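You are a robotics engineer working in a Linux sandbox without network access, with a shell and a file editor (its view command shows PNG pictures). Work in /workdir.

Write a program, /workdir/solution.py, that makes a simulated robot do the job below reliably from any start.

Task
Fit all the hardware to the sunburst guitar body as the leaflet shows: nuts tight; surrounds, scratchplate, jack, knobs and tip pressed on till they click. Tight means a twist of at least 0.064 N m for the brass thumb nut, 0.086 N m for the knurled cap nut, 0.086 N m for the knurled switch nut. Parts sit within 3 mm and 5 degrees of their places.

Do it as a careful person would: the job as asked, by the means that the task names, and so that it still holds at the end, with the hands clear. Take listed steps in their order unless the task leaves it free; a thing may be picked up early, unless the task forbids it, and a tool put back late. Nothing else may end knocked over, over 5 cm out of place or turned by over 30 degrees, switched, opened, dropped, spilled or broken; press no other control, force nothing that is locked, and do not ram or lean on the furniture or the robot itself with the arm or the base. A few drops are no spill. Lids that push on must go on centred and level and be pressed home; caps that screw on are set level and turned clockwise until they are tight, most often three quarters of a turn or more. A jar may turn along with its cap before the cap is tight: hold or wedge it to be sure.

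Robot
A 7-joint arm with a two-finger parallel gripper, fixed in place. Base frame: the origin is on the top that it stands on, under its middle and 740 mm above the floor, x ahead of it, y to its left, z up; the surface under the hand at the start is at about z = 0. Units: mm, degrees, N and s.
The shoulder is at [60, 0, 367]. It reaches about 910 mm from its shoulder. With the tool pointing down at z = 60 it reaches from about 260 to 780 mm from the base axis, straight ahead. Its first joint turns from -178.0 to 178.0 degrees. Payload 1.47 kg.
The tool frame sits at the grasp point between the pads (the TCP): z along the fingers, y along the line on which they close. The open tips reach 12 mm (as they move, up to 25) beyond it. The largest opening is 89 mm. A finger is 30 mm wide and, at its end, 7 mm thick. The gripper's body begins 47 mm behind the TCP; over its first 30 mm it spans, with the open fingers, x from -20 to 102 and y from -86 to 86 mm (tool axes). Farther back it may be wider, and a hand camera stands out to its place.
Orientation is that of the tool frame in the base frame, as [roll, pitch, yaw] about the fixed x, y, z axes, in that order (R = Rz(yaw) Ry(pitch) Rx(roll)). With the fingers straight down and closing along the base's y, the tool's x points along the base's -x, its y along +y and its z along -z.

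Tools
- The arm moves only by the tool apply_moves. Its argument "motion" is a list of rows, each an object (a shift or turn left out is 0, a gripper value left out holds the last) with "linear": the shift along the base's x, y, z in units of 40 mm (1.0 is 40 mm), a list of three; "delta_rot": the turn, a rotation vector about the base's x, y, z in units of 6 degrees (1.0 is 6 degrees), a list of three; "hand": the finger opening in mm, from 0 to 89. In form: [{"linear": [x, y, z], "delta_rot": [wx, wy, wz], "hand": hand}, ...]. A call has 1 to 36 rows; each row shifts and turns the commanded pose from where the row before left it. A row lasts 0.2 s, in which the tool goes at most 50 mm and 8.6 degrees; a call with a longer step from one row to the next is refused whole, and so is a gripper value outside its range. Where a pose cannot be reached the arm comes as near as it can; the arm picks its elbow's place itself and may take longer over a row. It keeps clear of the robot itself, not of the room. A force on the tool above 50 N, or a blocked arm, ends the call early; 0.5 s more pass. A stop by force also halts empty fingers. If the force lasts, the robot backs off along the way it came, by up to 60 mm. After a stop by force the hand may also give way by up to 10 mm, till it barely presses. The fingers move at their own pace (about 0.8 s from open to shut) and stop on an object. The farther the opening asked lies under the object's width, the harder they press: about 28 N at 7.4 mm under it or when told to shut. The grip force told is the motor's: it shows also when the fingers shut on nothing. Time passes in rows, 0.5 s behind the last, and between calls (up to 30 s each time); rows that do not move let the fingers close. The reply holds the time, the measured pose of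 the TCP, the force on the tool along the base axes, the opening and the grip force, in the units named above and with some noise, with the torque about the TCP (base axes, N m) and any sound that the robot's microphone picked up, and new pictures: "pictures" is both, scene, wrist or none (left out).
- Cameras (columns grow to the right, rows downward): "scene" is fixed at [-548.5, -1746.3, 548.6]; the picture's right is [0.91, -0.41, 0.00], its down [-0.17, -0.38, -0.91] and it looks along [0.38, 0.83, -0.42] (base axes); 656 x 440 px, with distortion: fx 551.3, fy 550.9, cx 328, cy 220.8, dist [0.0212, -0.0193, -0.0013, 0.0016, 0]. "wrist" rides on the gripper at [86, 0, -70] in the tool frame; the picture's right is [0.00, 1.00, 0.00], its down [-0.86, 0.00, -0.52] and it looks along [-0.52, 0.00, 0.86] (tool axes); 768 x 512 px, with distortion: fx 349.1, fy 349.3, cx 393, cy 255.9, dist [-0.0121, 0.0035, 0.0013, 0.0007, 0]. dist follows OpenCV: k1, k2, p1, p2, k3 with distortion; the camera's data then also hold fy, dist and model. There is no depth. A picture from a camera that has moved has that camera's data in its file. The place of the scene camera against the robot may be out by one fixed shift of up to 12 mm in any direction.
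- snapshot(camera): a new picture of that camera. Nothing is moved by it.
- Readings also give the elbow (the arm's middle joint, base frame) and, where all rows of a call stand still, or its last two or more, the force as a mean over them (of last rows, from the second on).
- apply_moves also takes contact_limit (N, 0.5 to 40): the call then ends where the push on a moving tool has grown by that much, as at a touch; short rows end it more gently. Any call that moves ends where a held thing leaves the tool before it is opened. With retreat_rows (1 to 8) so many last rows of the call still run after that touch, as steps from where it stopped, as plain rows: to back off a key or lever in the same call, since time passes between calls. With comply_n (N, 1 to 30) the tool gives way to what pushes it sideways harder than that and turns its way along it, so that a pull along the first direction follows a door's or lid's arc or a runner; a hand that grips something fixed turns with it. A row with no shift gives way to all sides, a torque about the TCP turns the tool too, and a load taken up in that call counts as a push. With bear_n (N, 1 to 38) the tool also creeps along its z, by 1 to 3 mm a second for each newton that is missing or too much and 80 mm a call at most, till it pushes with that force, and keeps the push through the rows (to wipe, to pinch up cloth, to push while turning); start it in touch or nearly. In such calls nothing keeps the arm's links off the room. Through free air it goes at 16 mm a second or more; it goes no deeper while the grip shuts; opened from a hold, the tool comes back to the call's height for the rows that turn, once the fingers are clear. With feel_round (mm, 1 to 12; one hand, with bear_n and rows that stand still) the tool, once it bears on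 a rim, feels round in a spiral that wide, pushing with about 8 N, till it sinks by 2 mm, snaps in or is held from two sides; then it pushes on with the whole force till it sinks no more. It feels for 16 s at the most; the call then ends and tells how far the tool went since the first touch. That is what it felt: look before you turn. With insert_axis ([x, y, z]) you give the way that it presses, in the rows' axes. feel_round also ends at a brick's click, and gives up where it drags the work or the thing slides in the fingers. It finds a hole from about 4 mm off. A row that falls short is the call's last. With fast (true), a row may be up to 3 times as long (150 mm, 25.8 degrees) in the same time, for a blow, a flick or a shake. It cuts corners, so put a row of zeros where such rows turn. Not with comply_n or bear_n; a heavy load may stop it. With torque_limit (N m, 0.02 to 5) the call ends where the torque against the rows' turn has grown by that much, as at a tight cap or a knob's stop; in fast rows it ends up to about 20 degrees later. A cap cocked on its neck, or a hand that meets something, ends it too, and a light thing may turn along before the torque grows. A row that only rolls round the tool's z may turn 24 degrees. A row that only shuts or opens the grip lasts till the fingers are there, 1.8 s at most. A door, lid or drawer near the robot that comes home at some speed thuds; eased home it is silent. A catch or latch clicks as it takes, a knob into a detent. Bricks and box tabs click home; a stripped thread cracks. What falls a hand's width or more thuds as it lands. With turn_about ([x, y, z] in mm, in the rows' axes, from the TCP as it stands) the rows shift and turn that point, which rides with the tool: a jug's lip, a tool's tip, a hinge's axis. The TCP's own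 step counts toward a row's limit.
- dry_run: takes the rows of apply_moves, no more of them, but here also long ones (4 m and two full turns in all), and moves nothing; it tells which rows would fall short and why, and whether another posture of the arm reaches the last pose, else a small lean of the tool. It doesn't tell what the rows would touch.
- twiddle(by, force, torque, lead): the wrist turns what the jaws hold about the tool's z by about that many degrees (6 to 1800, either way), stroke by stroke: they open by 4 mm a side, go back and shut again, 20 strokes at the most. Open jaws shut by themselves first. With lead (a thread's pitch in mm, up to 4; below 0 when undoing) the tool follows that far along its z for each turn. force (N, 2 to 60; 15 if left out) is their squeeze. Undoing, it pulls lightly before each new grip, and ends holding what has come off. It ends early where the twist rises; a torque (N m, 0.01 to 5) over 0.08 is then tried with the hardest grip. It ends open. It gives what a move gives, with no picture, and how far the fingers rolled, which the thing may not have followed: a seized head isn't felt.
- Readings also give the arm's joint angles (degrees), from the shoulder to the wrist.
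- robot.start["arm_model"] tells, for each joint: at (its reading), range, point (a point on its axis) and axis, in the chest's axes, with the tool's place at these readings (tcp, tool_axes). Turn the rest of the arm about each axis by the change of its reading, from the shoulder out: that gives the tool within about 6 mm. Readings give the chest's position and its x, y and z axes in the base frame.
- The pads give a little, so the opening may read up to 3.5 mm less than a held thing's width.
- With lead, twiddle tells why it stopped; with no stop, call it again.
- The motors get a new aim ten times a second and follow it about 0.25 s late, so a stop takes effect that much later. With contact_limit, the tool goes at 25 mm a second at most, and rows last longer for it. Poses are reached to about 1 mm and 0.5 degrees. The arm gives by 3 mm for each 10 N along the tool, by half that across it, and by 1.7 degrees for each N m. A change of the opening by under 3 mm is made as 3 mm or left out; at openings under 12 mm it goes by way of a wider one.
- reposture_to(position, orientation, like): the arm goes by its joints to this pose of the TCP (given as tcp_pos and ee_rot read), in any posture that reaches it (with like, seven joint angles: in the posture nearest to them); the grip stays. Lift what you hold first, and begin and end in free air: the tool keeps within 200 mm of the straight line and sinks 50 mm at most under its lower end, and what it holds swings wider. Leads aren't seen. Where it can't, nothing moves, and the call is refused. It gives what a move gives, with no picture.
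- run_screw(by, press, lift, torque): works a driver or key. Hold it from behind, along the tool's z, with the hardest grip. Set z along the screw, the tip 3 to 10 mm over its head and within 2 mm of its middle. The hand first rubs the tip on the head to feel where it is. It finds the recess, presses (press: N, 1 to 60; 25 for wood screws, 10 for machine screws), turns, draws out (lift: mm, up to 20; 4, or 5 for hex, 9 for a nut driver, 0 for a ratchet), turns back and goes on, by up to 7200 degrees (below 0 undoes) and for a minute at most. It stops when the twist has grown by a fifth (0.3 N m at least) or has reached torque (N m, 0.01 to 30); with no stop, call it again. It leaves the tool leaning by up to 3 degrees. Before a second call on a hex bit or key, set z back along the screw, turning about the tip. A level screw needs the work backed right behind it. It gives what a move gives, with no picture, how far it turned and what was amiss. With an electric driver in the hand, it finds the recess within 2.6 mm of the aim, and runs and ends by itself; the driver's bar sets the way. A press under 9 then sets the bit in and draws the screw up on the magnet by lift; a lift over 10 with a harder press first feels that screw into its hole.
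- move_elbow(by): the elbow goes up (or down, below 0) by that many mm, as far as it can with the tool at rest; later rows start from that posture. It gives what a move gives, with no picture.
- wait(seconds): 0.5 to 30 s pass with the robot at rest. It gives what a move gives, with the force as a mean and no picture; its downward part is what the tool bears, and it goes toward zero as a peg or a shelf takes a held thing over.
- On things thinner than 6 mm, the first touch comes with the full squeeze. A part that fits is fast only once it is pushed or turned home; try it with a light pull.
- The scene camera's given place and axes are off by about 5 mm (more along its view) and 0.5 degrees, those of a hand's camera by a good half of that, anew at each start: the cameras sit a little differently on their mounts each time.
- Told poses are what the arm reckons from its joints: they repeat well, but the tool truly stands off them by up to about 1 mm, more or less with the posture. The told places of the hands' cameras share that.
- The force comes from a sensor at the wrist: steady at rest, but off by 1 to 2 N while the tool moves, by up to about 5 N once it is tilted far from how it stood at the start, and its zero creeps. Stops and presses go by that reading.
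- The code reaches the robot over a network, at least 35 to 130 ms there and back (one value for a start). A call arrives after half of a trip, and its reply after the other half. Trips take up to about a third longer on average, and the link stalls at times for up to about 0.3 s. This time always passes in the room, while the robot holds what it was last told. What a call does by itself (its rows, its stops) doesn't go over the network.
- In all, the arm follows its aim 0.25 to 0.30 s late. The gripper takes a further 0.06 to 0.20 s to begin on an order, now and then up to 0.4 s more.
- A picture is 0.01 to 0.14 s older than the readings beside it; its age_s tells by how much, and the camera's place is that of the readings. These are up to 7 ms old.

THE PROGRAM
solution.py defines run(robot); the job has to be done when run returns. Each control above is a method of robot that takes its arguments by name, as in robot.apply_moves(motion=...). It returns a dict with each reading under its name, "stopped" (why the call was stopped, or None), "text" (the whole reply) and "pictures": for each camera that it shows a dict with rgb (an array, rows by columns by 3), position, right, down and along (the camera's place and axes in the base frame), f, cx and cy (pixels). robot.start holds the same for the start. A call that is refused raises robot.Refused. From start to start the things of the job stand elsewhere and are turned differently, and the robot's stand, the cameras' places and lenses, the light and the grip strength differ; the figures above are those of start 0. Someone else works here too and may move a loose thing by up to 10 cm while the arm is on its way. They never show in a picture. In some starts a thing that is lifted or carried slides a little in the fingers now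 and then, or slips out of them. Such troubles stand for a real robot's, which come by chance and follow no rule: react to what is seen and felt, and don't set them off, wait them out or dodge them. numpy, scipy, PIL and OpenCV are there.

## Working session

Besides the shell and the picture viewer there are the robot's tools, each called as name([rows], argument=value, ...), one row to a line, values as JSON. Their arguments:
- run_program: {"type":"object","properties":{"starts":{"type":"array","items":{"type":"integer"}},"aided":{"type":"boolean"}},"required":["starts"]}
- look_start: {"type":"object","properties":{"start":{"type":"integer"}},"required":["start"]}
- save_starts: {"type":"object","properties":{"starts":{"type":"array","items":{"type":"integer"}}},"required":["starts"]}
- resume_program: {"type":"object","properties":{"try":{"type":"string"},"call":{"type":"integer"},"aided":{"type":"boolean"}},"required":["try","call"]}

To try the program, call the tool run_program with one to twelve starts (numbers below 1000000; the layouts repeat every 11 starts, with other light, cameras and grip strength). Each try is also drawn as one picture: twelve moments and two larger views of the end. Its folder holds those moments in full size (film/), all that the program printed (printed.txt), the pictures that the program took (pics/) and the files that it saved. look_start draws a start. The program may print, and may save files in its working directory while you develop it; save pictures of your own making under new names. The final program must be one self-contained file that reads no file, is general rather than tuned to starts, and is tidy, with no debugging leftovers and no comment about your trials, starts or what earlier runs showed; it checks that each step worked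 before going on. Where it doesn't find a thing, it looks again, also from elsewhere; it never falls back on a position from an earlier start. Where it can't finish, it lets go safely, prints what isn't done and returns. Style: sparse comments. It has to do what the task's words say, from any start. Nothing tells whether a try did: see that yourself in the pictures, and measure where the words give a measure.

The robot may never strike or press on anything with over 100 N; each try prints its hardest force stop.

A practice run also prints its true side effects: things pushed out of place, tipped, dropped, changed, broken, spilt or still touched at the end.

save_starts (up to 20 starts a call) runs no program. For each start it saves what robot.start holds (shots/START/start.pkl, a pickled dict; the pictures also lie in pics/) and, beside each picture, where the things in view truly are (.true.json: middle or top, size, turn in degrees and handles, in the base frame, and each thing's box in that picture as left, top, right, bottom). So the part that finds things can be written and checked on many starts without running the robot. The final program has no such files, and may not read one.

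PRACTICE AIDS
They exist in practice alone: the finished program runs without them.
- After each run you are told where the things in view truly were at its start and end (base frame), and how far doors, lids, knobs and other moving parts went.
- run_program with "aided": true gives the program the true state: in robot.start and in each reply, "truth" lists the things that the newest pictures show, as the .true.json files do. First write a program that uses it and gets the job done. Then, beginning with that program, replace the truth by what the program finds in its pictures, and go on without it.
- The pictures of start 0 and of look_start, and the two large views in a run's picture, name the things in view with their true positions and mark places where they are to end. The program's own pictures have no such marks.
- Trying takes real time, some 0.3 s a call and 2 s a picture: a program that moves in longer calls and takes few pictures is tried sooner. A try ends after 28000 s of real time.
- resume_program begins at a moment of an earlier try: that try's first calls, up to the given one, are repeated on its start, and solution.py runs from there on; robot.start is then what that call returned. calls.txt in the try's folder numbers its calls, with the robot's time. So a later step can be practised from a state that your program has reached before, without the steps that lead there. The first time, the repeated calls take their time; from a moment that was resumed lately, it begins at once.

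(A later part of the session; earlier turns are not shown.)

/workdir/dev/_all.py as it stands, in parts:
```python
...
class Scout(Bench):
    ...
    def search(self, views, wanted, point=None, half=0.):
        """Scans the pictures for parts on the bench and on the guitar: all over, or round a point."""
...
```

```bash
cd /workdir; ls runs | tail -15; grep -a -E "stroke|rest M|more|screw|back stopped" runs/039_start86/out.txt | cut -c1-170 | awk 'NR<4 || /torque|rest|screw|more|back/' | head -40; grep -a -E "torque|rest M|more|screw|back stopped" runs/039_start88/out.txt | cut -c1-150 | head -60
```

```text
038_start81
038_start82
038_start83
038_start84
039_start0
039_start75
039_start76
039_start80
039_start82
039_start85
039_start86
039_start88
039_start89
039_start90
039_start99
   stroke 0 w19.6 F0[-0.5  0.1  0.5] F[-0.6  0.1  0.2] dp[-0.1  0.1 -0.2] turned 76 M-0.01 J4 154 off[-0.2 -0.2  4.9]  []
   stroke 1 w19.6 F0[0.  0.3 0.6] F[-1.2 -0.2  0.6] dp[-0.1  0.1 -0.3] turned 150 M-0.02 J4 154 off[-0.  -0.2 -0.1]  []
   stroke 2 w19.9 F0[-0.4  0.2  0.4] F[1.8 1.3 0.5] dp[ 0.9 -0.4 -0.1] turned 151 M0.02 J4 154 off[ 0.3 -0.3  0. ]  []
   stroke 14 w19.9 F0[0.3 0.9 0.3] F[-0.8  1.1  0.7] dp[ 0.8  0.  -0.3] turned 128 M-0.06 J4 154 off[ 0.1 -0.2  0.1] stopped in row 17: the torque grew by th []
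    rest M-0.04
   stroke 15 w19.3 F0[-0.7 -0.8  0.6] F[-0.6 -0.8  0.6] dp[ 0.1 -0.2 -0.1] turned 14 M-0.01 J4 153 off[ 0.3 -0.6  0.2] stopped in row 3: the torque grew by the []
    rest M0.03
   stroke 14 w19.3 F0[-0.1 -0.6  0.3] F[-0.4 -0.3  0.5] dp[ 0.   0.2 -0.3] turned 140 M-0.11 J4 164 off[-0.3 -0.5 -0.7] stopped in row 18: the torque grew by th []
    rest M-0.10
   stroke 15 w19.3 F0[-0.3 -0.4  0.7] F[ 0.7 -0.3  0.1] dp[ 0.2 -0.1  0. ] turned 8 M-0.01 J4 164 off[-0.1 -0.8 -0.4] stopped in row 3: the torque grew by the []
    rest M0.02
   stroke 14 w17.6 F0[ 0.1  1.1 -0.2] F[-0.8 -0.4  0.4] dp[-0.1  0.2 -0.5] turned 148 M-0.10 J4 148 off[-0.1  1.1 -1.4] stopped in row 18: the torque grew by th []
    rest M-0.05
   stroke 15 w17.6 F0[-0.1 -0.4 -0. ] F[-0.5 -0.5  0.2] dp[ 0.   0.  -0.1] turned 7 M-0.12 J4 147 off[-0.8  0.9  0.2] stopped in row 3: the torque grew by the []
    rest M-0.05
   stroke 14 w19.1 F0[ 0.  -0.3 -0.6] F[ 0.   0.5 -0.6] dp[-0.3  1.  -0.1] turned 133 M-0.11 J4 153 off[-0.6 -0.2 -0.1] stopped in row 17: the torque 
    rest M-0.10
   stroke 15 w19.9 F0[ 0.3 -0.4 -0.4] F[ 0.1 -0.8 -0.1] dp[ 0.  -0.2 -0.1] turned 2 M0.00 J4 152 off[-0.3 -0.1  0.2] stopped in row 2: the torque grew
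    rest M0.01
    more 4 M0.18 F[ 0.6 -0.5 -0.6] []
    more 7 M0.16 F[ 0.3  0.3 -0.7] []
    more 10 M0.15 F[ 0.5 -0.1 -0.1] []
    more 13 M0.10 F[ 0.5  0.  -0.4] []
    more 16 M0.07 F[ 0.3 -0.3 -1.1] []
    more 20 M0.06 F[ 0.5 -0.1 -0.4] []
    more 23 M0.02 F[ 0.5  0.  -0.8] []
    more 25 M0.08 F[ 0.  -0.4 -0.3] []
    more 28 M0.17 F[ 0.4 -0.1 -0.8] []
    more 31 M0.24 F[ 1.7  1.3 -0.6] []
    more 34 M0.22 F[ 0.9 -0.2  0. ] []
    more 37 M0.16 F[ 0.6  0.2 -0.4] []
    more 40 M0.19 F[ 0.3 -0.1 -0.4] []
    more 43 M0.13 F[ 0.2 -0.5 -0.6] []
    more 46 M0.14 F[ 0.4 -0.1 -0.5] []
    more 49 M0.11 F[ 0.2 -0.2 -0.5] []
    more 52 M0.07 F[ 0.3 -0.3 -0.5] []
    more 56 M0.06 F[ 0.1 -0.4 -0.2] []
    more 59 M0.01 F[ 0.2 -0.2 -0.5] []
    more 61 M0.04 F[ 0.1  0.5 -0.2] []
   stroke 15 w19.5 F0[-0.8 -0.9 -0.2] F[-1.1 -0.3 -0.4] dp[0.1 0.2 0. ] turned 9 M0.00 J4 164 off[-0.5  0.1 -0.7] stopped in row 3: the torque grew by
    rest M0.06
   stroke 16 w19.5 F0[ 0.2 -0.6 -0.8] F[-0.2 -2.   0.1] dp[ 0.1 -0.3  0. ] turned 6 M-0.08 J4 164 off[-0.5 -0.4 -0.8] stopped in row 3: the torque gre
    rest M-0.06
   stroke 14 w17.2 F0[-0.1 -0.6 -0.5] F[ 0.2 -0.9 -0.6] dp[ 0.7 -0.1 -0.3] turned 136 M-0.13 J4 148 off[ 0.6 -0.1  0.2] stopped in row 18: the torque 
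    rest M-0.06
   stroke 15 w18.1 F0[-0.6 -0.7  0. ] F[-0.1 -1.1 -0.3] dp[ 0.1 -0.9 -0.2] turned 2 M-0.08 J4 148 off[-0.  -0.6  0.3] stopped in row 2: the torque gre
    rest M0.02
    more 4 M0.15 F[-0.2 -0.7 -0.8] []
    more 7 M0.14 F[-0.2 -0.4  0.4] []
    more 10 M0.11 F[ 0.3 -0.4 -0.1] []
    more 13 M0.07 F[-0.4 -1.  -0.1] []
    more 16 M0.09 F[-0.1 -0.3 -0.5] []
    more 19 M0.07 F[-0.3 -0.3 -0.4] []
    more 22 M0.08 F[ 0.2 -0.2 -0.1] []
    more 25 M0.07 F[-0.1 -1.  -0.4] []
    more 28 M0.09 F[ 0.2 -0.1 -0.2] []
    more 31 M0.15 F[ 0.3 -0.2 -0.2] []
    more 34 M0.15 F[ 0.5 -0.6 -0.6] []
    more 37 M0.16 F[ 0.5 -0.4 -0.2] []
    more 40 M0.15 F[-0.2 -0.4 -0.4] []
    more 43 M0.12 F[ 0.3 -0.5 -0.2] []
    more 46 M0.14 F[ 0.2 -0.6 -0.5] []
    more 49 M0.09 F[-0.1 -0.4 -0.4] []
    more 52 M0.07 F[-0.1 -0.8 -0.1] []
    more 55 M0.09 F[-0.3 -1.  -0.3] []
    more 58 M0.06 F[-0.1 -0.6 -0.7] []
    more 61 M0.02 F[ 0.4 -1.  -0.2] []
```

```bash
cd /workdir; cat src/f_bench.py src/g_scout.py
```

```text
# ---------------------------------------------------------------- the bench
# Its frame is that of the guitar as first found, lowered to the bench top.

def easel(x0, x1):
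    x, t = np.meshgrid(np.linspace(x0, x1, 45), np.linspace(0, 1, 35))
    face = np.stack([x, 155 + 193 * t, 268 * t], -1)
    return np.vstack([face.reshape(-1, 3)] + [face[::2, i] * [1, 1, k] for i in (0, -1) for k in (0.1, 0.3, 0.5, 0.7, 0.85)])


def lead(u, bulge):
    """Points on a cable that lies in an arc between two plugs."""
    a = np.linspace(-1, 1, 70) * 2 * math.atan(bulge / 80)
    radius = 80 / math.sin(a[-1])
    line = np.c_[u - radius * (np.cos(a) - math.cos(a[-1])), radius * np.sin(a) - 78, 4 + 7 * (a / a[-1]) ** 4]
    return np.vstack([line + step for step in (-3 * X, 3 * X, 2 * Z)])


def hollowed(skin):
    for outline in CAVITIES:
        skin = np.vstack([skin[~within(skin, outline)], prism(0, -16, outline, 3), level(resample(outline, 2)[0], -8)])
    return skin


STAND = np.vstack(STAND_BLOCKS)
BACK_WALL, LEFT_WALL, FRONT_EDGE, EASEL = 356., -520., -430., easel(-211, 226)
MAT, LEAFLET, CARTONS = box(412, 312, 14, -1), box(440, 212, 7, 255), box(240, 125, 562, 298)
PLUGS, LEADS, LANE = [box(150, 34, 604, v) for v in (-159, 3)], box(200, 196, 585, -78), box(200, 280, -290)
FURNITURE = np.vstack([EASEL, easel(690, 1100), prism(0, 45, CARTONS, 8), prism(0, 60, box(300, 330, 875, -10), 15)]
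                      + [prism(0, 22, outline, 5) for outline in PLUGS]
                      + [lead(545.5 + 47 * n, bulge) for n, bulge in enumerate((56, 51, 45, 46))])
MAT_SKIN, BODY_SKIN = prism(0, 3, MAT, 3), hollowed(prism(3 - TOP, 0, BODY, 3))
TRAY_PLACE = flat(369.4, -48.5, 0)


def mast_gap(links):
    return np.linalg.norm(links[:, :2] - MAST, axis=1).min() - 95


def ring(side, radius, z):
    return flat(*SHOULDER[:2], 0, np.clip(side, -110, 95)) @ Pose((radius, 0, z), pointing(0))


class Bench:
    """What is known to be where, and how the arm gets about among it."""

    def __init__(self, arm):
        self.arm, self.fixed, self.easel = arm, STAND, STAND[:0]
        self.frame = self.body = self.tray = self.held = self.lost = None
        self.loose, self.fitted, self.fallen, self.trail, self.dead_ends = [], [], [], [], []

    def settle(self, body):
        self.body, self.frame = body, flat(*body.p[:2], 0, body.yaw)
        self.fixed, self.easel = np.vstack([STAND, self.frame(FURNITURE)]), self.frame(EASEL)

    def mounted(self):
        """What stands on the guitar, in its frame."""
        return FIXTURES + [(seat.kind.shape, seat.place) for seat in self.fitted]

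    def things(self, without=None):
        return [thing for thing in self.loose + [self.tray] if thing and thing is not without]

    def cloud(self, point, radius, without=None, body=None):
        """Points on everything near that point."""
        body = body or self.body
        cloud = np.vstack([self.fixed, self.frame(MAT_SKIN), body(BODY_SKIN)] + [thing.skin for thing in self.things(without)]
                          + [body(pose(shape.skin)) for shape, pose in self.mounted()])
        return cloud[np.linalg.norm((cloud - point)[:, :2], axis=1) < radius]

    def bulk(self):
        """Points on the big things, the guitar counted with its hardware."""
        if self.body is None:
            return self.fixed
        return np.vstack([self.fixed, self.body(BODY_SKIN[::7] + [0, 0, 30])])

    def sunk(self, part):
        """Whether the part would lie within the guitar's wood."""
        points = self.body.local(part.pose(part.shape.bulk))
        floor = -16 * sum(within(points, outline) for outline in CAVITIES)
        return (within(points, BODY) & (points[:, 2] < floor - 4)).mean() > 0.08

    def check_grip(self):
        if self.held and self.arm.width < self.held.kind.band.width - 5:
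            self.lose()
            raise Setback('the part has left the fingers')

    def lose(self):
        self.fallen.append(self.held.kind.upright)
        self.lost, self.held = self.arm.pose(self.held.centre), None

    @contextlib.contextmanager
    def holding(self, part):
        """Plans as if the hand held this part."""
        held, self.held = self.held, part
        try:
            yield
        finally:
            self.held = held

    def wall_gap(self, points):
        if self.frame is None:
            return 99.
        u, v, _ = self.frame.local(points).T
        return min(u.min() - LEFT_WALL, BACK_WALL - v.max())

    def hand_gaps(self, pose, width, *clouds):
        """How far the hand, with what it holds, stays off the bench top, its bounds and each cloud."""
        boxes = np.vstack([hand_boxes(width), finger_boxes(width)])
        corners, brink = pose(box_corners(boxes)), 99.
        if self.held:
            skin = self.held.skin
            corners, brink = np.vstack([corners, pose(skin[::5])]), self.frame.local(pose.p)[1] - FRONT_EDGE - 45
            skin[:, 1] = np.abs(skin[:, 1])
            boxes = np.vstack([boxes, [[skin.min(0), skin.max(0)]]])
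        near = [cloud[np.linalg.norm(cloud - pose([0, 0, -110]), axis=1) < 240] for cloud in clouds]
        return vec(corners[:, 2].min(), min(self.wall_gap(corners), brink), *[box_gap(pose.local(cloud), boxes) for cloud in near])

    def hand_gap(self, pose, width, cloud, floor=30.):
        return (self.hand_gaps(pose, width, cloud) - (floor, 0, 0)).min()

    def easel_gap(self, pose, width):
        """The hand's gap to the leaflet's easel and to the walls."""
        return self.hand_gaps(pose, width, self.easel)[1:].min()

    def arm_gap(self, links):
        if np.unwrap(np.arctan2(*(links[:, :2] - MAST).T[::-1])).min() < math.radians(-160):
            return -99.
        gap = min(mast_gap(links), np.linalg.norm(links[-4:] - SHOULDER, axis=1).min() - 120, links[4:, 2].min() - 100)
        if self.frame is not None:
            _, v, z = self.frame.local(links).T
            gap = min(gap, self.wall_gap(links) - 60, np.maximum(z - 268, 0.58 * z - 0.81 * (v - 155)).min() - 60)
        return gap

    def leeway(self, joints, poses, most_bend=176):
        """The arm's least gap as it goes from these joint angles through the poses."""
        arm, gap = self.arm, 99
        for pose in poses:
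            before, joints = joints, arm.solve(pose, joints)
            if joints is None or joints[3] > most_bend:
                return -99
            gap = min(gap, self.arm_gap(arm.links(joints)[1]), 70 - np.abs(joints - before).max())
        return gap

    def stance(self, *poses):
        """Joint angles for the first pose, from which the arm stays clear on its way through the others."""
        best, most = None, -12.
        for swing in (0, 40, -40, 100, 140, -100, -140, 200):
            first, gap = self.arm.posture(poses[0], swing), -99
            if first is not None and all(np.abs(first - end).max() >= 12 for end in self.dead_ends):
                gap = self.leeway(first, poses, 176 if best is not None or not swing else 165)
            if gap > most + 5:
                best, most = first, gap
            if most > 10 or (best is None and swing == -40 and gap == -99 and azimuth(poses[0].p) < 100):
                break
        return best

    def swing_check(self):
        """A test of whether the arm keeps off everything while its joints run evenly from one posture to another.

        A gap may be as small as at either end; that to the light easel has to grow with the way gone.
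        """
        arm, cloud = self.arm, self.bulk()

        @functools.cache
        def stage(joints):
            pose, links = arm.links(vec(*joints))
            return pose.p, vec(*self.hand_gaps(pose, arm.width, cloud, self.easel), self.arm_gap(links))

        def clear(start, end):
            ends, count = [stage(tuple(start)), stage(tuple(end))], 2 + int(np.abs(end - start).max() / 5)
            (a, _), (b, _) = ends
            for n in sorted(range(1, count), key=lambda n: (-(n & -n), n)):
                point, gaps = stage(tuple(start + (end - start) * n / count))
                least = np.minimum(*[there - 4 + vec(0, 0, 0, 0.2, 0) * norm(point - p) for p, there in ends])
                if (norm(np.cross(point - a, unit(b - a + 1e-3))) > 170 or point[2] < min(a[2], b[2]) - 35
                        or (gaps < np.minimum((55, 25, 25, 55, 0), least)).any()):
                    return False
            return True

        return clear

    def waypoints(self, *ends):
        """Stops in free air between two (joints, pose): drawn back from either, and on rings round the robot."""
        arm, stops = self.arm, []
        here, there = (azimuth(pose.p) for _, pose in ends)
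        for joints, pose in ends:
            side, frame = azimuth(pose.p), self.frame or Pose()
            aside = frame.R @ (np.sign(frame.local(pose.p)[0]) * 60, -30, 40) if side < 100 else turn(Z, side - 50) @ (100, 0, 40)
            for step in (70 * Z, 160 * Z, 130 * unit(ring(side, 390, 300).p - pose.p), frame.R @ (0, -110, 70), aside):
                stops.append((arm.solve(pose.shifted(step), joints), pose.shifted(step)))
            if abs(joints[2]) > 30:
                for pose in (ring(near, 460, 190) for near in min(side, 95) + vec(0, -40, 40)):
                    stops += [(arm.posture(pose, swing * np.sign(joints[2])), pose) for swing in (0, 100)]
        for pose in (ring(side, 390, z) for side in (here, (here + there) / 2, there) for z in (220, 380) + (140,) * bool(self.held)):
            stops.append((arm.posture(pose), pose))
        cloud = self.bulk()
        return [(joints, pose) for joints, pose in stops if joints is not None and joints[3] < 176
                and self.hand_gap(pose, arm.width, cloud) > 25 and self.arm_gap(arm.links(joints)[1]) > -12]

    def route(self, goal, joints, refused):
        """The shortest clear chain of (joints, pose) from here to the goal, without the refused legs; or None."""
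        clear, stops = self.swing_check(), [(joints, goal), (self.arm.joints, self.arm.pose)]

        def length(a, b):
            return np.abs(stops[a][0] - stops[b][0]).max() + (60 + 0.3 * stops[a][1].p[2] * bool(self.held)) * (a != b)

        queue, reached = [(0., 0., (1, 0))], {0}
        while queue:
            _, gone, chain = heapq.heappop(queue)
            start, end = stops[chain[0]][0], stops[chain[1]][0]
            if chain[0] not in reached and not any(np.abs(leg - (start, end)).max() < 6 for leg in refused) and clear(start, end):
                if chain[0] == 1:
                    return [stops[n] for n in chain[1:]]
                reached.add(chain[0])
            elif len(stops) == 2:
                stops += self.waypoints(*stops[::-1])
                chain, gone = (0,), 0.
                if len(stops) == 2:
                    break
            else:
                continue
            for n in set(range(len(stops))) - reached:
                far = gone + length(n, chain[0])
                heapq.heappush(queue, (far + length(n, 1), far, (n,) + chain))
        return None

    def cross(self, joints, pose):
        """Runs the joints evenly to a stop. With a part in the fingers it goes in short steps, which keep it slow."""
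        arm, start, stalls = self.arm, self.arm.joints, self.arm.stalls
        if not self.held:
            return arm.jump(joints, pose)
        count = 1 + int(max(norm(pose.p - arm.pose.p) / 70, np.abs(joints - start).max() / 22))
        steps = [(step, arm.links(step)[0]) for step in np.linspace(start, joints, count + 1)[1:-1]] + [(joints, pose)]
        for step in steps:
            went = arm.jump(*step) or (arm.stalls == stalls and self.leeway(arm.joints, step[1:]) > -12
                                       and arm.move(step[1], stride=5, contact_limit=15))
            self.check_grip()
            if not went:
                return False
        return True

    def follow(self, goal, joints):
        """Takes the best route to the goal that the arm accepts."""
        arm, refused, stalls = self.arm, [], self.arm.stalls
        while len(refused) < 6 and arm.stalls == stalls:
            stops = self.route(goal, joints, refused)
            if not stops:
                break
            for stop in stops:
                here = arm.joints, arm.pose
                if not self.cross(*stop):
                    refused.append(vec(here[0], stop[0]))
                    break
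                self.trail = self.trail[-12:] + [here]
            else:
                return True
        return False

    def retrace(self, cramped):
        """Goes back the way that the arm came, for as long as its posture is cramped."""
        arm = self.arm
        while self.trail and cramped():
            joints, pose = self.trail.pop()
            if self.hand_gap(pose, arm.width, self.bulk()) > 15 and self.swing_check()(arm.joints, joints):
                self.cross(joints, pose)

    def twisted(self):
        return abs(self.arm.joints[2]) > 40 or abs(self.arm.joints[4]) > 80

    def untwist(self):
        """Gets out of a twisted posture: the way it came or, failing that, straight into the open."""
        arm = self.arm
        self.retrace(self.twisted)
        if self.twisted() and mast_gap(arm.links(arm.joints)[1]) > 30:
            open_air = ring(azimuth(arm.pose.p), 420, 320)
            poses = Pose((*arm.pose.p[:2], 320), arm.pose.R), Pose(open_air.p, arm.pose.R), open_air
            if all(self.easel_gap(pose, arm.width) > 25 for pose in poses):
                arm.move(*poses, stride=5, contact_limit=15)

    def travel(self, goal, joints=None):
        """Goes through free air to the goal; tells whether it got there."""
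        arm = self.arm
        joints = self.stance(goal) if joints is None else joints
        if joints is None:
            return False
        self.retrace(lambda: mast_gap(arm.links(arm.joints)[1]) < 30)
        if self.follow(goal, joints):
            return True
        if self.twisted():
            self.untwist()
            return self.follow(goal, joints)
        return False

    def in_sight(self, eye, target):
        cloud, way = self.fixed, unit(eye - target)
        along = (cloud - target) @ way
        between = (along > 15) & (along < norm(eye - target))
        return not (np.linalg.norm(cloud[between] - target - along[between, None] * way, axis=1) < 14).any()

    def look_at(self, target, distance, wishes, unlike=()):
        """A picture of the target from the first of the wished (roll, slant) pairs that the arm can take."""
        cloud = self.bulk()
        for roll, slant in wishes:
            pose = viewpoint(target, distance, azimuth(target) + roll, slant)
            eye = pose(View.NOMINAL.p)
            if (all(angle(eye - target, view.pose.p - target) > 22 for view in unlike) and self.easel_gap(pose, self.arm.width) > 35
                    and self.hand_gap(pose, self.arm.width, cloud) > 20 and self.in_sight(eye, target) and self.travel(pose)):
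                return self.arm.look()
        return None

    def look_round(self, target, distance, rolls, slant=30):
        """Pictures of the target from several sides, as near to these as the arm can get."""
        views = []
        for roll in rolls:
            wishes = sorted(itertools.product(range(-165, 166, 15), range(10, 61, 10)),
                            key=lambda wish: abs(wrap(wish[0] - roll)) + 2 * abs(wish[1] - slant))
            views += itertools.islice(filter(None, (self.look_at(target, distance + more, wishes, views) for more in (0, 90, 170))), 1)
        return views


# ---------------------------------------------------------------- looking for things

class Scout(Bench):
    def __init__(self, arm):
        super().__init__(arm)
        self.white = self.seen = self.latest = None
        self.mirages, self.fumbles, self.glimpses, self.scores = (), [], [], {}

    def find_guitar(self):
        arm, views, body = self.arm, [], None
        arm.rise(430 - arm.pose.p[2])
        for sides in ((10, 60), (35, -30, 100), (-80, 130)):
            for side in sides:
                if self.travel(viewpoint(SHOULDER * [1, 1, 0] + turn(Z, side) @ X * 440, 560, side, 0)):
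                    views.append(arm.look())
            body = find_body(views)
            if body:
                break
        if not body:
            raise GiveUp('the guitar body is not to be seen')
        self.settle(body)
        views = [self.look_at(body([30, 0, 0]), distance, [(roll * k, slant + more) for k in (1, 0.7) for more in (0, -10, 10)])
                 for distance, roll, slant in ((290, -100, 31), (230, -50, 20), (300, 0, 40), (330, 0, 8), (230, 50, 20), (290, 100, 31))]
        arm.mount, body, _ = calibrate([view for view in views if view], body, arm.mount)
        self.settle(body)

    def survey(self, offset=0.):
        """Pictures of the whole bench top, as far as the arm reaches."""
        spots = plane(self.frame, (-370 + offset, 560), (-340 + offset, 300), 0, 150).reshape(-1, 3)
        local = self.frame.local(spots)
        radius = np.linalg.norm((spots - SHOULDER)[:, :2], axis=1)
        spots = spots[((np.abs(local[:, 0]) > 190) | (local[:, 1] < -170)) & (radius > 110) & (radius < 800)]
        spots = [spot for spot in spots if abs(azimuth(spot)) < 145]
        wishes = [(roll, slant) for slant in (15, 25, 5, 35, -8, 45, -20) for roll in (0, 30, -30, 60, -60)]
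        spots = sorted(spots, key=azimuth, reverse=azimuth(self.arm.pose.p) > azimuth(self.frame.p))
        views = [self.look_at(spot, 270, wishes) for spot in spots]
        return [view for view in views if view]

    def missing(self):
        present = [thing.kind.upright for thing in self.loose + self.fitted]
        return [kind for kind in KINDS.values() for _ in range(kind.count - present.count(kind))]

    def strays(self, relief, views, wanted, known, floor):
        """Tries the round kinds that have fallen on whatever in the pictures nothing known accounts for."""
        kinds = [kind for kind in dict.fromkeys(wanted) if kind in self.fallen and not kind.period]
        cloud, found = np.vstack([self.fixed] + [thing.pose(thing.shape.points) for thing in known]), []
        for kind, spot in itertools.product(kinds, relief.blots(cloud, 6) if kinds else ()):
            on_tray = self.tray and self.tray.shape.covers(self.tray.pose.local(spot + Z * 5))
            part = Part(kind, flat(*spot[:2], 10 if on_tray else floor))
            near = nearest_views(views, part.centre)
            if len(near) > 1:
                found.append(polish(part, near, True))
                appraise(found[-1], near, self.white, kinds)
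        return [part for part in found if part.merit > 0.15 and not self.sunk(part) and all(overlap(part, other) < 0.2 for other in known)]

    def search(self, views, wanted, point=None, half=0.):
        """Scans the pictures for parts on the bench and on the guitar: all over, or round a point."""
        u, v, _ = (0, 0, 0) if point is None else self.frame.local(point)
        window = (vec(-470, 580), vec(-400, 340)) if point is None else (u + vec(-half, half), v + vec(-half, half))
        known = self.things() + [*self.mirages] + [Part(None, self.body @ pose, shape) for shape, pose in self.mounted()]
        on_guitar = point is not None and within(self.body.local([point]), BODY * (1 + half / 100))[0]
        found, chosen = [], []
        for floor, depth, supports in [(0, 0, 9)] + [(TOP, 17.5, 17)] * bool(on_guitar):
            relief = Relief(views, self.frame.shifted(Z * (floor - depth)), *window, 40 if self.fallen else 30, supports)
            relief.bar(self.body(level(BODY, 0)), outside=floor > 0)
            for outline in (LEAFLET, CARTONS):
                relief.bar(self.frame(level(outline, 0)))
            if point is None or half > 50:
                found += self.strays(relief, views, wanted, known, floor)
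            found += scan(relief, views, self.white, wanted, self.fallen, known, floor and floor + 25, self.sunk)
        for part in sorted(found, key=lambda part: -part.merit):
            kind = part.kind.upright
            if sum(other.kind.upright is kind for other in chosen) < wanted.count(kind) and all(overlap(part, other) < 0.2 for other in chosen):
                chosen.append(part)
        return chosen

    def add_missing(self):
        """Adds the missing parts that the latest pictures show."""
        views, point, half = self.latest
        self.loose += self.search(views, self.missing(), point, half)

    def take_stock(self, offset=0.):
        self.arm.hand(89)
        views = self.survey(offset)
        if self.white is None:
            self.white = np.median(np.vstack([view.rgb[::8, ::8].reshape(-1, 3) for view in views]), 0) + 5
        middle = (self.frame @ TRAY_PLACE).p
        views += self.look_round(middle, 220, (-70, 70), 25)
        pose, score = fit(TRAY, self.frame @ TRAY_PLACE, nearest_views(views, middle, 8), (10, 6, 4, 3, 2), np.eye(6)[[0, 1, 2, 5]])
        self.tray = Part(None, flat(*pose.p[:2], 0, pose.yaw), TRAY) if score > 0.2 else None
        self.loose, self.latest = [], (views, None, 0)
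        self.add_missing()

    def ground(self, part):
        """Sets the part down on the face that it is seen to rest on."""
        faces = [0, 3, TOP, TOP - 16] + [10, 17] * bool(self.tray)
        faces += [other.foot + other.shape.high[2] for other in self.loose
                  if other.kind.period and norm(other.centre - part.centre) < other.shape.radius]
        if not within(self.frame.local([part.centre]), MAT)[0]:
            faces.remove(3)
        step = min((face - part.foot for face in faces), key=lambda step: abs(step + 0.5))
        part.pose = part.pose.shifted(Z * (step if abs(step + 0.5) < 2.6 or part.foot < 0 else -0.5))

    def inspect(self, before, least=0.26):
        """Looks at a part closely and puts the result in its stead; gives None if it isn't there."""
        self.arm.hand(89)
        views = self.look_round(before.centre, 165, (-60, 0, 60)) + nearest_views(self.glimpses, before.centre)
        self.loose.remove(before)
        kind, fallen = before.kind.upright, before.kind.upright in self.fallen
        found = self.search(views, [kind], before.centre, 24) + [before] * fallen
        if not (found and views):
            return None
        part = max((recognise(guess, views) if fallen and kind.toppled else polish(guess, views, fallen)
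                    for guess in found if guess is found[0] or overlap(guess, found[0]) < 0.7), key=lambda guess: guess.score)
        if 50 < part.pose.tilt < 130 or part.kind.righting:
            side = (part.pose.yaw if kind.period else heading(part.pose.axis)) - azimuth(part.centre)
            views += self.look_round(part.centre, 165, (side, side + 180), 50)
            part = polish(part, views, fallen)
        if fallen and kind.marks:
            part = tell_faces(part, views)
        if part.shape is BATTERY_BLOCK:
            orient(part, views, self.white)
        if kind.two_faced and part.pose.axis @ (before.pose.axis if before.merit == SURE else Z) < 0:
            part.pose = part.pose @ Pose(2 * kind.shape.centre, turn(Y, 180))
        if (part.score - off_colour(part, views, self.white, self.fallen) < least or self.sunk(part)
                or any(overlap(part, other) > 0.3 for other in self.loose)):
            return None
        for other in self.loose:
            near = nearest_views(views, other.centre)
            if len(near) > 1 and norm(other.centre - part.centre) < 45 + other.shape.radius:
                better = polish(Part(other.kind, other.pose), near)
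                other.pose = better.pose if better.score > 0.3 else other.pose
        self.ground(part)
        part.merit, self.seen = SURE, part
        self.scores.setdefault(kind, part.score)
        self.loose.append(part)
        return part

    def look_about(self, point, half):
        self.arm.hand(89)
        self.latest = self.look_round(point, 130 + half, (-90, -30, 30, 90), 25), point, half
        self.add_missing()

    def locate(self, kind):
        """A part of that kind, freshly seen from close by. What doesn't bear a close look is passed over.

        One that has fallen has to fit the pictures nearly as well as before, for as long as there is hope of that.
        """
        misses, sweeps, self.mirages = [], 0, ()
        for attempt in itertools.count():
            likely = max((part for part in self.loose if part.kind.upright is kind), key=lambda part: part.merit, default=None)
            if likely:
                fumbles = sum(norm(likely.centre - spot) < 12 for spot, _ in self.fumbles)
                least = min(0.7 * self.scores.get(kind, 0), 0.36) + 0.05 * min(fumbles, 2)
                part = self.inspect(likely, max(least * (kind in self.fallen and sweeps < 3), 0.26))
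                if part:
                    self.mirages = ()
                    return part
                mere_guess = kind in self.fallen and likely.merit != SURE
                if mere_guess or any(norm(likely.centre - miss) < 10 for miss in misses):
                    self.mirages += (likely,)
                misses.append(likely.centre)
                if attempt % 3 < 2:
                    self.add_missing() if mere_guess else self.look_about(likely.centre, 130)
                    continue
            sweeps += 1
            self.mirages *= sweeps != 3
            self.fallen += [kind] * (sweeps > 1)
            if sweeps > 6:
                raise GiveUp(f'the {kind.name} is not to be seen')
            if sweeps in (2, 5):
                self.look_about(self.body.p, 200)
            else:
                self.take_stock(25. * (sweeps % 5))

    def landmarks(self, near, reach):
        """What can be seen on the guitar round that point of its frame."""
        return Group([(shape, pose) for shape, pose in self.mounted() if norm((pose.p - near)[:2]) < reach])

    def sight(self, view, near, others=()):
        """Corrects the guitar's pose by what a close picture shows round that point of its frame."""
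        marks = self.landmarks(near, 110)
        others = list(others) + [(shape, self.body @ pose) for shape, pose in marks.members if len(shape.bulk)]
        body, score = fit(marks, self.body, [view], (7, 5, 3, 2, 2), PLANAR, others, (1, 1, 1, 1, 1, 30))
        self.sighted = score
        if score < 0.15:
            raise Setback('the guitar body is not where it was')
        self.body = body

    def spot_guitar(self):
        """Finds the guitar's pose anew: near where it was or, failing that, from farther off."""
        self.arm.hand(89)
        marks = self.landmarks(np.zeros(3), 250)
        for distance in (260, 450, 260, 520, 300):
            views = self.look_round(self.body([-20, 0, 0]), distance, (-50, 50), 25)
            guesses = [self.body] + (body_guesses(views) if distance > 400 and views else [])
            starts = [guess.nudged(vec(*guess.R @ (du, dv, 0), 0, 0, spin))
                      for guess in guesses for du, dv, spin in itertools.product((0, -8, 8), (0, -8, 8), (0, -4, 4))]
            body, score = max((fit(marks, start, views, (8, 5, 3, 2), PLANAR) for start in starts), key=lambda found: found[1])
            if score > 0.25 or distance > 400:
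                self.body = body
                if distance < 400:
                    return
        raise GiveUp('the guitar body is not to be seen')
```

```bash
cd /workdir; cat dev/sh.sh; cut -c1-200 runs/039_start0/out.txt | grep -a -v spring | head -30; grep -a -n "## *insert" runs/039_start0/raw.txt | head -3; . dev/sh.sh; show 039_start0 ' aim ' ' press ' 190 | head -40
```

```text
show(){ awk -v a="$2" -v b="$3" '$0~a{f=1} f{print} f&&$0~b{exit}' runs/$1/raw.txt | sed "s/'contact_limit': /cl/; s/np.float64//; s/ apply / /; s/\[ */[/g; s/  */ /g" | cut -c1-${4:-200}; }
summ(){ for s in "${@:2}"; do echo "--- $s"; grep '!!\|GONE\|^CK\|real time\|Error' runs/$1_start$s/out.txt | cut -c1-150 | awk '/^CK/{last=$0; next} {if(last){print last; last=""} print}' | head -${N:-16}; done; }
  take_stock 20 missing []
CK n=0 t=128.6 call=77 real=289 cpu=42
== tip
  inspect v39 tip  [423.5 187.8   6.3] t86 s0.42 [true-est [-0.  -0.3 -0.3] t90]
  take tip lean -11>70 roll 75 bite 2.7 w12.0 miss [ 0.1  0.  -0.5]
  lay [450.4 189.4  10.8] t5
  inspect v43 tip  [451.3 189.4   8.5] t0 s0.44 [true-est [ 0.1 -1.1  0.5] t0]
  take tip lean 0>0 roll 6 bite 9.0 w12.0 miss [0.1 0.  0.4]
  aim v45 held [ 0.4 -0.7 30.4] t0.1 s0.42 [true-est [ 0.8  0.6 -0. ] t0] body [-0.2 -0.4] -0.03 s0.60
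  aim v46 held [ 0.2 -0.3 30.4] t0.1 s0.46 [true-est [ 0.2 -0.1  0.5] t0] body [-0.  -0.6] -0.04 s0.58
  insert off [-0.9 -1.9  4.6] F[-0.8  0.2  7.3] clicks 0
  press clicks 0 stages [(4, 36.3, 0), (16, 36.1, 0), (25, 35.9, 0)]
  gap v50 5.1 [true-est [ 0.3 -0.4  5.5] t2]
  regrip 5.1
  press clicks 0 stages [(4, 36.1, 0), (16, 36.0, 0), (26, 35.9, 0)]
  gap v54 4.8 [true-est [ 0.3 -0.5  4.5] t1]
  regrip 4.8
  press clicks 0 stages [(4, 36.0, 0), (15, 36.0, 0), (25, 35.8, 0), (36, 35.4, 0)]
  gap v58 4.2 [true-est [ 0.6 -0.4  4.5] t2]
  regrip 4.2
  press clicks 0 stages [(4, 35.7, 0), (15, 35.7, 0), (25, 35.6, 0), (35, 35.4, 0)]
  gap v62 4.4 [true-est [ 0.1 -0.4  4.5] t1]
  !! mount t421 v62: the tip is not home and fast
  spot_guitar [-0.  0. 45.] 0.0
  look_about v68 [148.   77.3   0. ] missing []
== tip
  inspect v71 tip  [148.2  78.   72.5] t0 s0.41 [true-est [ 0.  -0.9 -0.5] t1]
  take tip lean 0>0 roll 5 bite 7.8 w11.6 miss [-0.3  0.   0.1]
  lay [490.3 170.5   9.3] t0
  spot_guitar [-15.3   0.4  45. ] -0.1
146:##   insert off [-0.9 -1.9  4.6] F[-0.8  0.2  7.3] clicks 0
354:##   insert off [-0.1 -0.3  5. ] F[-1.6 -0.1  7.6] clicks 0
562:##   insert off [-0.7 -0.9  4.5] F[0.1 0.9 7.9] clicks 0
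## aim v45 held [0.4 -0.7 30.4] t0.1 s0.42 [true-est [0.8 0.6 -0. ] t0] body [-0.2 -0.4] -0.03 s0.60
131 t253 6 [-0.9 -0.5 -28.5] {cl8} -> [148.5 77.4 70.2] [179.9 0. 0.1] F [-0.2 0.5 0.1] Mz 0.01 w 12.0 [-16 6 10 153 -3 21 -2]
132 t254 1 {'pictures': 'wrist'} -> [148.5 77.4 70.4] [179.9 0. 0.1] F [-0.1 0.5 0. ] Mz 0.01 w 12.0 [-16 6 10 153 -3 21 -2]
## aim v46 held [0.2 -0.3 30.4] t0.1 s0.46 [true-est [0.2 -0.1 0.5] t0] body [-0. -0.6] -0.04 s0.58
133 t255 3 [0.2 -0.1 -11. ] {cl6} -> [148.9 78. 59.1] [-179.7 0. 0.1] F [-0.1 0.4 -0.2] Mz 0.01 w 12.0 [-16 8 10 153 -4 19 -3]
134 t257 9 [-0.2 0.5 -16.2] {cl4.0} -> [148.6 77.8 53.6] [-179.7 -0.1 0.1] F [-0.1 1.2 0.3] Mz 0.0 w 12.0 stopped in row 5: CONTACT [-16 10 10 153 -4 18 -2]
135 t266 3 {'bear_n': 8, 'feel_round': 4, 'insert_axis': [0, 0, -1]} -> [147.5 75.9 49. ] [178.9 -1.3 -0.2] F [0.4 0.1 -0.9] Mz 0.0 w 12.0 the tool went since the first touch: [-1.9, 1.0, -2
## insert off [-0.9 -1.9 4.6] F[-0.8 0.2 7.3] clicks 0
136 t266 1 0.0 -> [147.5 75.9 49. ] [178.9 -1.3 -0.2] F [0.1 -0.1 -0.6] Mz 0.01 w 12.0 [-13 10 7 154 -9 15 2]
137 t267 1 20.6 -> [147.5 75.9 49. ] [178.9 -1.3 -0.2] F [0. 0.4 0.2] Mz 0.01 w 21.2 [-13 10 7 154 -9 15 2]
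138 t270 10 [0. 0. 49.9] {cl8} -> [148. 75.5 99.2] [178.9 -1.4 -0.1] F [-0.1 0.2 -0.2] Mz 0.0 w 21.2 [-14 -1 9 154 -2 25 -2]
139 t271 1 0.0 -> [147.9 75.7 99.3] [178.9 -1.3 -0.2] F [0.3 0.2 -0.2] Mz 0.0 w 0.0 [-14 -1 9 154 -2 25 -2]
140 t272 repos 0 -> [148.2 77.8 110. ] [-180. -0.1 0.3] F [-0.1 0. 0.1] Mz 0.01 w 0.0 [-14 -2 9 153 1 29 -6]
141 t275 10 [0.2 0.2 -45.7] {cl6.0} -> [147.7 78.1 64.2] [-180. 0. -0.2] F [-0.1 0. 0.1] Mz 0.01 w 0.0 [-13 7 8 153 -3 20 -3]
142 t277 6 [-0.1 -0.3 -11.9] {cl4.0} -> [148. 78.2 60.6] [-180. -0.1 -0.2] F [-0.2 0.7 0.2] Mz 0.0 w 0.0 stopped in row 5: CONTACT [-13 8 8 153 -3 19 -2]
143 t279 16 [-2.2 0.2 -12.4] {cl(15.8)} -> [148.4 78.3 60.4] [180. -0.3 -0.2] F [-0.1 -0.4 1.6] Mz 0.01 w 0.0 stopped in row 11: CONTACT [-13 8 8 153 -3 19 -2]
144 t283 22 [-3. 0.3 -16.8] {cl(25.4)} -> [148. 78.7 60.2] [-179.9 -0.2 -0.1] F [-0.1 0.2 2.3] Mz 0.01 w 0.0 stopped in row 15: CONTACT [-13 8 8 153 -3 19 -2]
145 t286 11 [0. 0. 50.1] {cl8} -> [147.9 77.3 110.7] [-179.9 -0.2 -0.1] F [0. 0.3 0. ] Mz 0.0 w 0.0 [-13 -2 9 153 1 29 -5]
## press clicks 0 stages [(4, 36.3, 0), (16, 36.1, 0), (25, 35.9, 0)]
```

```bash
cd /workdir; cut -c1-200 runs/039_start75/out.txt | grep -a -v spring | head -30; . dev/sh.sh; show 039_start75 ' insert ' ' press ' 190 | head -40; grep -n "^TIP\|^LEVER\|^SWITCH\|^FIXTURES" -A2 src/c_models.py | cut -c1-220; head -c 600 runs/039_start75/calls.txt
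```

```text
  take_stock 20 missing []
CK n=0 t=129.2 call=75 real=278 cpu=39
== tip
  inspect v36 tip  [430.6 138.2  16. ] t88 s0.44 [true-est [ 0.7 -1.7  3. ] t90]
  take tip lean -13>70 roll -8 bite 2.7 w12.0 miss [-0.3  0.   0.1]
  lay [450.1 190.1   8.4] t5
  inspect v40 tip  [452.6 190.    8.5] t0 s0.52 [true-est [ 1.  -2.1  0.5] t0]
  take tip lean 0>0 roll 4 bite 9.0 w12.0 miss [ 0.2  0.  -0. ]
  aim v42 held [-0.2  0.4 29.8] t0.2 s0.31 [true-est [ 1.  -2.4 -0.8] t1] body [0.8 0.3] -0.06 s0.68
  aim v43 held [ 0.   0.6 30. ] t0.1 s0.34 [true-est [ 0.2 -2.1 -0.2] t0] body [0.8 0.9] -0.13 s0.59
  insert off [ 1.5 -0.3  3.7] F[-0.5 -0.1  7.5] clicks 0
  press clicks 0 stages [(4, 35.1, 0), (15, 35.2, 0), (25, 35.2, 0)]
  gap v47 3.7 [true-est [ 1.  -1.1  4.5] t2]
  regrip 3.7
  press clicks 0 stages [(4, 35.0, 0), (15, 35.1, 0), (25, 35.2, 0)]
  gap v51 2.6 [true-est [ 0.8 -0.8  4.5] t2]
  regrip 2.6
  press clicks 0 stages [(4, 35.0, 0), (15, 35.0, 0), (25, 35.0, 0), (35, 35.1, 0)]
  gap v52 1.0 [true-est [ 0.7 -0.9  4.5] t2]
  regrip 1.0
  press clicks 0 stages [(4, 35.0, 0), (15, 35.0, 0), (25, 35.0, 0), (35, 35.0, 0)]
  gap v53 0.2 [true-est [ 0.6 -0.8  4.5] t1]
  !! mount t435 v53: the tip is not home and fast
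  spot_guitar [ 0.9 -0.4 45. ] -0.4
  look_about v59 [149.   78.5   0. ] missing []
== tip
  inspect v62 tip  [150.1  76.4  69.9] t0 s0.38 [true-est [ 0.9 -0.6  2.1] t1]
  take tip lean 0>0 roll -2 bite 7.8 w11.6 miss [-0.6  0.   0.6]
  lay [509.6  89.8   6.5] t0
  spot_guitar [-12.8  -0.2  45. ] -0.5
## insert off [1.5 -0.3 3.7] F[-0.5 -0.1 7.5] clicks 0
134 t277 1 0.0 -> [148.8 77.7 47.7] [179.5 -0.5 44.5] F [6.7 -1.6 4. ] Mz 0.02 w 11.6 [46 7 1 159 -3 14 5]
135 t282 24 {'bear_n': 13} -> [148.4 77.6 45.9] [179.4 -0.3 44.7] F [3.5 -4.5 14.3] Mz 0.03 w 11.6 [44 7 3 159 -4 14 6]
136 t284 1 20.6 -> [148.5 77.5 45.9] [179.4 -0.3 44.7] F [0. -0.2 0. ] Mz 0.0 w 20.8 [44 7 3 159 -4 14 6]
137 t286 11 [0. 0. 53.] {cl8} -> [146.2 73.8 92.7] [179.6 0.1 44.7] F [0. -0.1 -0.1] Mz -0.01 w 20.8 [44 -4 4 160 0 25 3]
138 t288 2 [0. 0. 6.2] {cl25} -> [146.3 73.5 99.6] [179.6 0.1 44.7] F [0.3 0. 0. ] Mz 0.01 w 20.8 [44 -6 4 160 0 27 3]
139 t289 1 0.0 -> [146.3 73.6 99.8] [179.6 0.1 44.7] F [0.2 0.1 0.1] Mz 0.01 w 0.0 [44 -6 4 160 0 27 3]
140 t290 repos 0 -> [147.8 78.6 110.2] [180. -0.1 45.2] F [0. -0.1 -0.1] Mz 0.0 w 0.0 [44 -8 4 159 1 29 1]
141 t292 10 [-0.3 -0.5 -45.9] {cl6.0} -> [148.6 77.8 64.6] [180. -0.1 45.2] F [0.1 0.1 -0.2] Mz 0.01 w 0.0 [43 3 4 159 0 18 2]
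142 t294 7 [-0.3 0.5 -12.3] {cl4.0} -> [148.5 78.5 59.4] [180. -0.1 45.2] F [-0.1 -0.3 1.1] Mz 0.01 w 0.0 stopped in row 6: CONTACT [43 4 4 159 -1 17 3]
143 t297 16 [-1.5 -1.6 -12.4] {cl(14.9)} -> [148.7 78.6 59.5] [180. 0. 45.2] F [-0.4 -1. 1.8] Mz 0.01 w 0.0 stopped in row 10: CONTACT [43 4 4 159 -1 17 3]
144 t300 22 [-2. -2.2 -16.8] {cl(25.2)} -> [148.6 78.6 59.5] [180. 0. 45.2] F [-0.5 -0.4 1.9] Mz 0.0 w 0.0 stopped in row 15: CONTACT [43 4 4 159 -1 17 3]
145 t303 11 [0. 0. 50.8] {cl8} -> [148.6 77.7 109.6] [180. -0.1 45.2] F [0.2 0. 0.2] Mz -0.01 w 0.0 [43 -8 5 159 1 29 1]
## press clicks 0 stages [(4, 35.1, 0), (15, 35.2, 0), (25, 35.2, 0)]
23:FIXTURES = [(shape, flat(*xy, 0)) for shape, places in ((POST, POSTS), (STUD, STUDS), (SHAFT, VOLUMES + TONES), (TOGGLE, [SWITCH]))
24-            for xy in places]
25:FIXTURES += [(Shape([], lines=[(0, outline - outline.mean(0))]), flat(*outline.mean(0), 0)) for outline in CAVITIES + HOLES]
26-
27-
--
42:SWITCH_NUT = Shape([(0, 7.6, circle(9.6))], [(0, 7.6, circle(6.4))], spacing=1.2)
43-WASHER = Shape([(0, 2.4, circle(15.8))], [(0, 2.4, circle(6.6))], spacing=1.5)
44-KNOB = Shape([(0, 14.2, circle(12.3))], [(0, 11, circle(3.4))], dots(15, 7, [(0, 0)]), spacing=1.5)
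45:TIP = Shape([(0, 14, circle(5.8))], [(0, 11, circle(2))], cone=(14, 17, 5.8, 3.6), spacing=1)
46-JACK_CUP = Shape([(0, 13.2, circle(6)), (13.2, 16.8, circle(12.3)), (16.8, 21.1, circle(6.2))], [(10, 21.1, circle(2.9))], spacing=1.2)
47-BRIDGE = Shape([(0, 10.5, box(12.6, 89.6, r=5))], [(0, 10.5, circle(2.1, 0, y)) for y in (-37, 37)], [(10.5, box(8, 63))])
1 2.0 s apply_moves
2 5.6 s reposture_to
3 7.9 s reposture_to
4 9.6 s apply_moves
5 11.4 s reposture_to
6 12.2 s apply_moves
7 15.5 s reposture_to
8 16.4 s apply_moves
9 17.7 s reposture_to
10 18.5 s apply_moves
11 20.8 s reposture_to
12 21.6 s apply_moves
13 23.2 s reposture_to
14 24.1 s apply_moves
15 26.3 s reposture_to
16 27.1 s apply_moves
17 28.4 s reposture_to
18 29.2 s apply_moves
19 30.3 s apply_moves
20 33.5 s reposture_to
21 34.3 s apply_moves
22 37.6 s reposture_to
23 40.6 s reposture_to
24 42.2 s reposture_to
25 43.0 s apply_moves
26 44.8 s reposture_to
27 46.9 s reposture_to
28 4
```

```bash
cd /workdir; for d in runs/038_* runs/03[45]_*; do [ -f $d/out.txt ] || continue; echo -n "$(basename $d): "; grep -a "^==\|  press\|  insert" $d/out.txt | python3 -c "
import sys,re
k=None; out=[]; c=0
for l in sys.stdin:
    if l.startswith('=='): k=l[3:].strip()[:6]; continue
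    if 'insert' in l:
        c=int(re.search(r'clicks (\d+)',l).group(1))
        if k=='tip': out.append('tip@'+re.search(r'off \[(.*?)\]',l).group(1).split()[-1])
        continue
    st=re.findall(r'\((\d+), ([-\d.]+), (\d+)\)',l)
    if st: out.append(k[:3]+':'+st[-1][0]+('' if int(st[-1][2])>int(st[0][2]) else 'x'))
print(' '.join(out)[:250])"; done
```

```text
038_start74: sur:28 sur:14 jac:16 bat:37x scr:25 gol:34 gol:26 bla:35
038_start75: sur:15 sur:26 jac:16 bat:37x scr:24 gol:34 gol:24 bla:24 bla:13 tip@5.1 tip:24x tip:25x tip:35x tip:35x tip@2.7 tip:25x tip:24x tip:35x tip:35x tip@5.4 tip:25x tip:24x tip:35x tip:35x
038_start76: sur:16 sur:16 jac:16 bat:38x scr:26 gol:26 gol:25 bla:25 bla:24 tip@3.4
038_start77: sur:16 sur:16 jac:16 bat:37x scr:25 gol:37 gol:26 bla:24 bla:23 tip@4.4
038_start78: sur:16 sur:16 jac:27 bat:38x scr:38 gol:26 gol:26 bla:26 tip@4.5
038_start79: sur:27 sur:15 jac:27x jac:27 bat:38x scr:36 gol:36 gol:25 bla:16 tip@3.5
038_start80: sur:15 sur:36 jac:26 bat:36x
038_start81: sur:36 sur:14 jac:26 bat:35x scr:33 gol:34 bla:33 bla:23 tip@5.7
038_start82: sur:24 sur:14 jac:26x jac:26 bat:37x scr:25 gol:25 gol:25 bla:25 bla:25 tip@5. tip:24x tip:25x tip:34x tip:34x tip@4.7 tip:24x tip:24x tip:35x tip:35x tip@5. tip:25x tip:24x tip:35x tip:35x
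038_start83: sur:25 sur:16 jac:16 bat:38x scr:38 gol:26 bla:26
038_start84: sur:27 sur:16 jac:16 bat:33x scr:24 gol:25 gol:34 bla:25
034_start35: sur:15 sur:14 jac:26 bat:36x scr:37 gol:34 gol:14 bla:25 bla:34 tip@5.6
034_start36: 
034_start37: sur:16 sur:15 jac:16 bat:36x scr:35 gol:24 bla:34 bla:14 tip@4.
034_start38: sur:15 jac:27 bat:4x scr:24 gol:25 gol:4x bla:25 bla:24 tip@5.1 tip:35x
034_start39: 
034_start41: sur:14 sur:16 jac:15 bat:35x scr:25 gol:25 gol:34 bla:25 tip@5.1 tip:25x
034_start42: sur:27
034_start43: sur:14 sur:14 jac:26 bat:36x scr:24 gol:14 gol:25 bla:14 bla:14 tip@4.1
035_start44: sur:15 sur:15 jac:16 bat:37x scr:25 gol:35 gol:35 bla:25 bla:26 tip@5. tip:25x tip:36x
035_start45: sur:14 sur:12 jac:14 bat:35x scr:36 gol:23 gol:36 bla:23 bla:24 tip@4.5
035_start47: 
035_start49: gol:25
035_start50: sur:15 sur:16 jac:16 bat:4x bat:4x scr:25 gol:24 gol:15 bla:25 bla:25 tip@5.1 tip:25x tip:35x
035_start51: sur:24 sur:13 jac:25 bat:35x scr:35 gol:34 gol:33 bla:24 bla:23 tip@2.6
035_start52: jac:4x jac:4x jac:4x jac:4x gol:26 gol:16
035_start53: 
```

```bash
cd /workdir; cat > solution.py <<'E'
import re
def run(robot):
    def go(tag, **k):
        r = robot.apply_moves(**k)
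        print(tag, r['time'], r['tcp_pos'], r['ee_rot'], 'F', r['wrist_force'], r['moment'], r['stopped'], re.findall('heard[^\n]*', r['text']))
        return bool(re.search('heard:.*(snap|click)', r['text']))
    for f in (10, 16, 22, 28, 34):
        if go(f, motion=[{}] * 12, bear_n=f, comply_n=1): break
    go('up', motion=[{'linear': [0, 0, 0.2]}] * 5)
E
```

```text
(no output)
```

resume_program(try="039_start75", call=142, aided=true)

```text
start 75: the program ran to its end; ended at 308 s after 5 calls; force stops 0; side effects: none; picture: runs/040_start75/film.png
truly, at the start (base frame, mm): guitar bridge middle [543.0, 265.0, 7.0], turned 151.0 degrees; guitar tailpiece middle [290.0, 110.0, 7.0], turned -45.0 degrees; blue block battery middle [406.0, 196.0, 9.0], turned 64.0 degrees; black switch washer middle [401.0, -29.0, 18.0], turned -45.0 degrees; brass thumb nut middle [333.0, -54.0, 13.0], turned -33.0 degrees; knurled cap nut middle [306.0, 15.0, 16.0], turned -35.0 degrees; brass thumb nut middle [297.0, -79.0, 16.0], turned -50.0 degrees; knurled cap nut middle [272.0, -23.0, 16.0], turned -42.0 degrees; cream scratchplate middle [484.0, 107.0, 7.0], turned -60.0 degrees; knurled switch nut middle [382.0, 35.0, 14.0], turned -32.0 degrees; amber switch tip middle [520.0, 80.0, 19.0], turned 90.0 degrees; gold volume knob middle [446.0, 128.0, 12.0], turned -92.0 degrees; gold volume knob middle [289.0, 66.0, 8.0], turned -159.0 degrees; black tone knob middle [351.0, -2.0, 21.0], turned -154.0 degrees; black tone knob middle [592.0, 247.0, 8.0], turned -98.0 degrees; round jack cup middle [268.0, -115.0, 11.0], turned 150.0 degrees
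truly, at the end (base frame, mm): guitar bridge middle [543.0, 265.0, 7.0], turned 151.0 degrees; guitar tailpiece middle [290.0, 110.0, 7.0], turned -45.0 degrees; black humbucker middle [-208.0, 345.0, 13.0], turned 74.0 degrees; blue block battery middle [406.0, 196.0, 9.0], turned 64.0 degrees; black switch washer middle [401.0, -29.0, 18.0], turned -45.0 degrees; brass thumb nut middle [333.0, -54.0, 13.0], turned -33.0 degrees; knurled cap nut middle [306.0, 15.0, 16.0], turned -35.0 degrees; brass thumb nut middle [297.0, -79.0, 16.0], turned -50.0 degrees; knurled cap nut middle [272.0, -23.0, 16.0], turned -42.0 degrees; cream scratchplate middle [482.0, 109.0, 7.0], turned -58.0 degrees; knurled switch nut middle [382.0, 35.0, 14.0], turned -32.0 degrees; amber switch tip middle [278.0, 234.0, 67.0], turned -63.0 degrees; gold volume knob middle [446.0, 128.0, 12.0], turned -91.0 degrees; gold volume knob middle [289.0, 66.0, 8.0], turned -159.0 degrees; black tone knob middle [351.0, -2.0, 21.0], turned -154.0 degrees; black tone knob middle [592.0, 247.0, 8.0], turned -98.0 degrees
10 297.1 [279.6, 237.6, 104.0] [-179.7, 0.0, 45.3] F [-0.2, -0.5, 9.6] [-0.07, 0.02, 0.0] None []
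16 300.2 [279.7, 238.0, 103.9] [180.0, 0.2, 45.2] F [-0.3, -1.4, 18.2] [-0.11, 0.04, 0.01] None []
22 303.2 [279.8, 237.9, 103.7] [-179.9, 1.0, 45.2] F [0.0, -0.2, 22.1] [-0.06, 0.06, 0.0] None []
28 306.3 [279.6, 237.3, 99.0] [-179.8, 1.4, 45.1] F [0.8, -0.3, 29.1] [-0.07, 0.11, 0.0] None ['heard: snap']
up 307.9 [273.6, 231.9, 126.4] [-179.8, 2.6, 45.1] F [0.2, 0.0, 0.1] [0.0, 0.02, 0.0] None []
```

```bash
cd /workdir; cat > solution.py <<'E'
import re
def run(robot):
    def go(tag, **k):
        r = robot.apply_moves(**k)
        print(tag, r['time'], r['tcp_pos'], r['ee_rot'], 'F', r['wrist_force'], r['moment'], r['stopped'], re.findall('heard[^\n]*', r['text']))
        return bool(re.search('heard:.*(snap|click)', r['text']))
    for f in (16, 26, 36, 1):
        go(f, motion=[{}] * 10, bear_n=f, comply_n=1)
    go('up', motion=[{'linear': [0, 0, 0.125]}] * 5, contact_limit=8)
E
```

```text
(no output)
```

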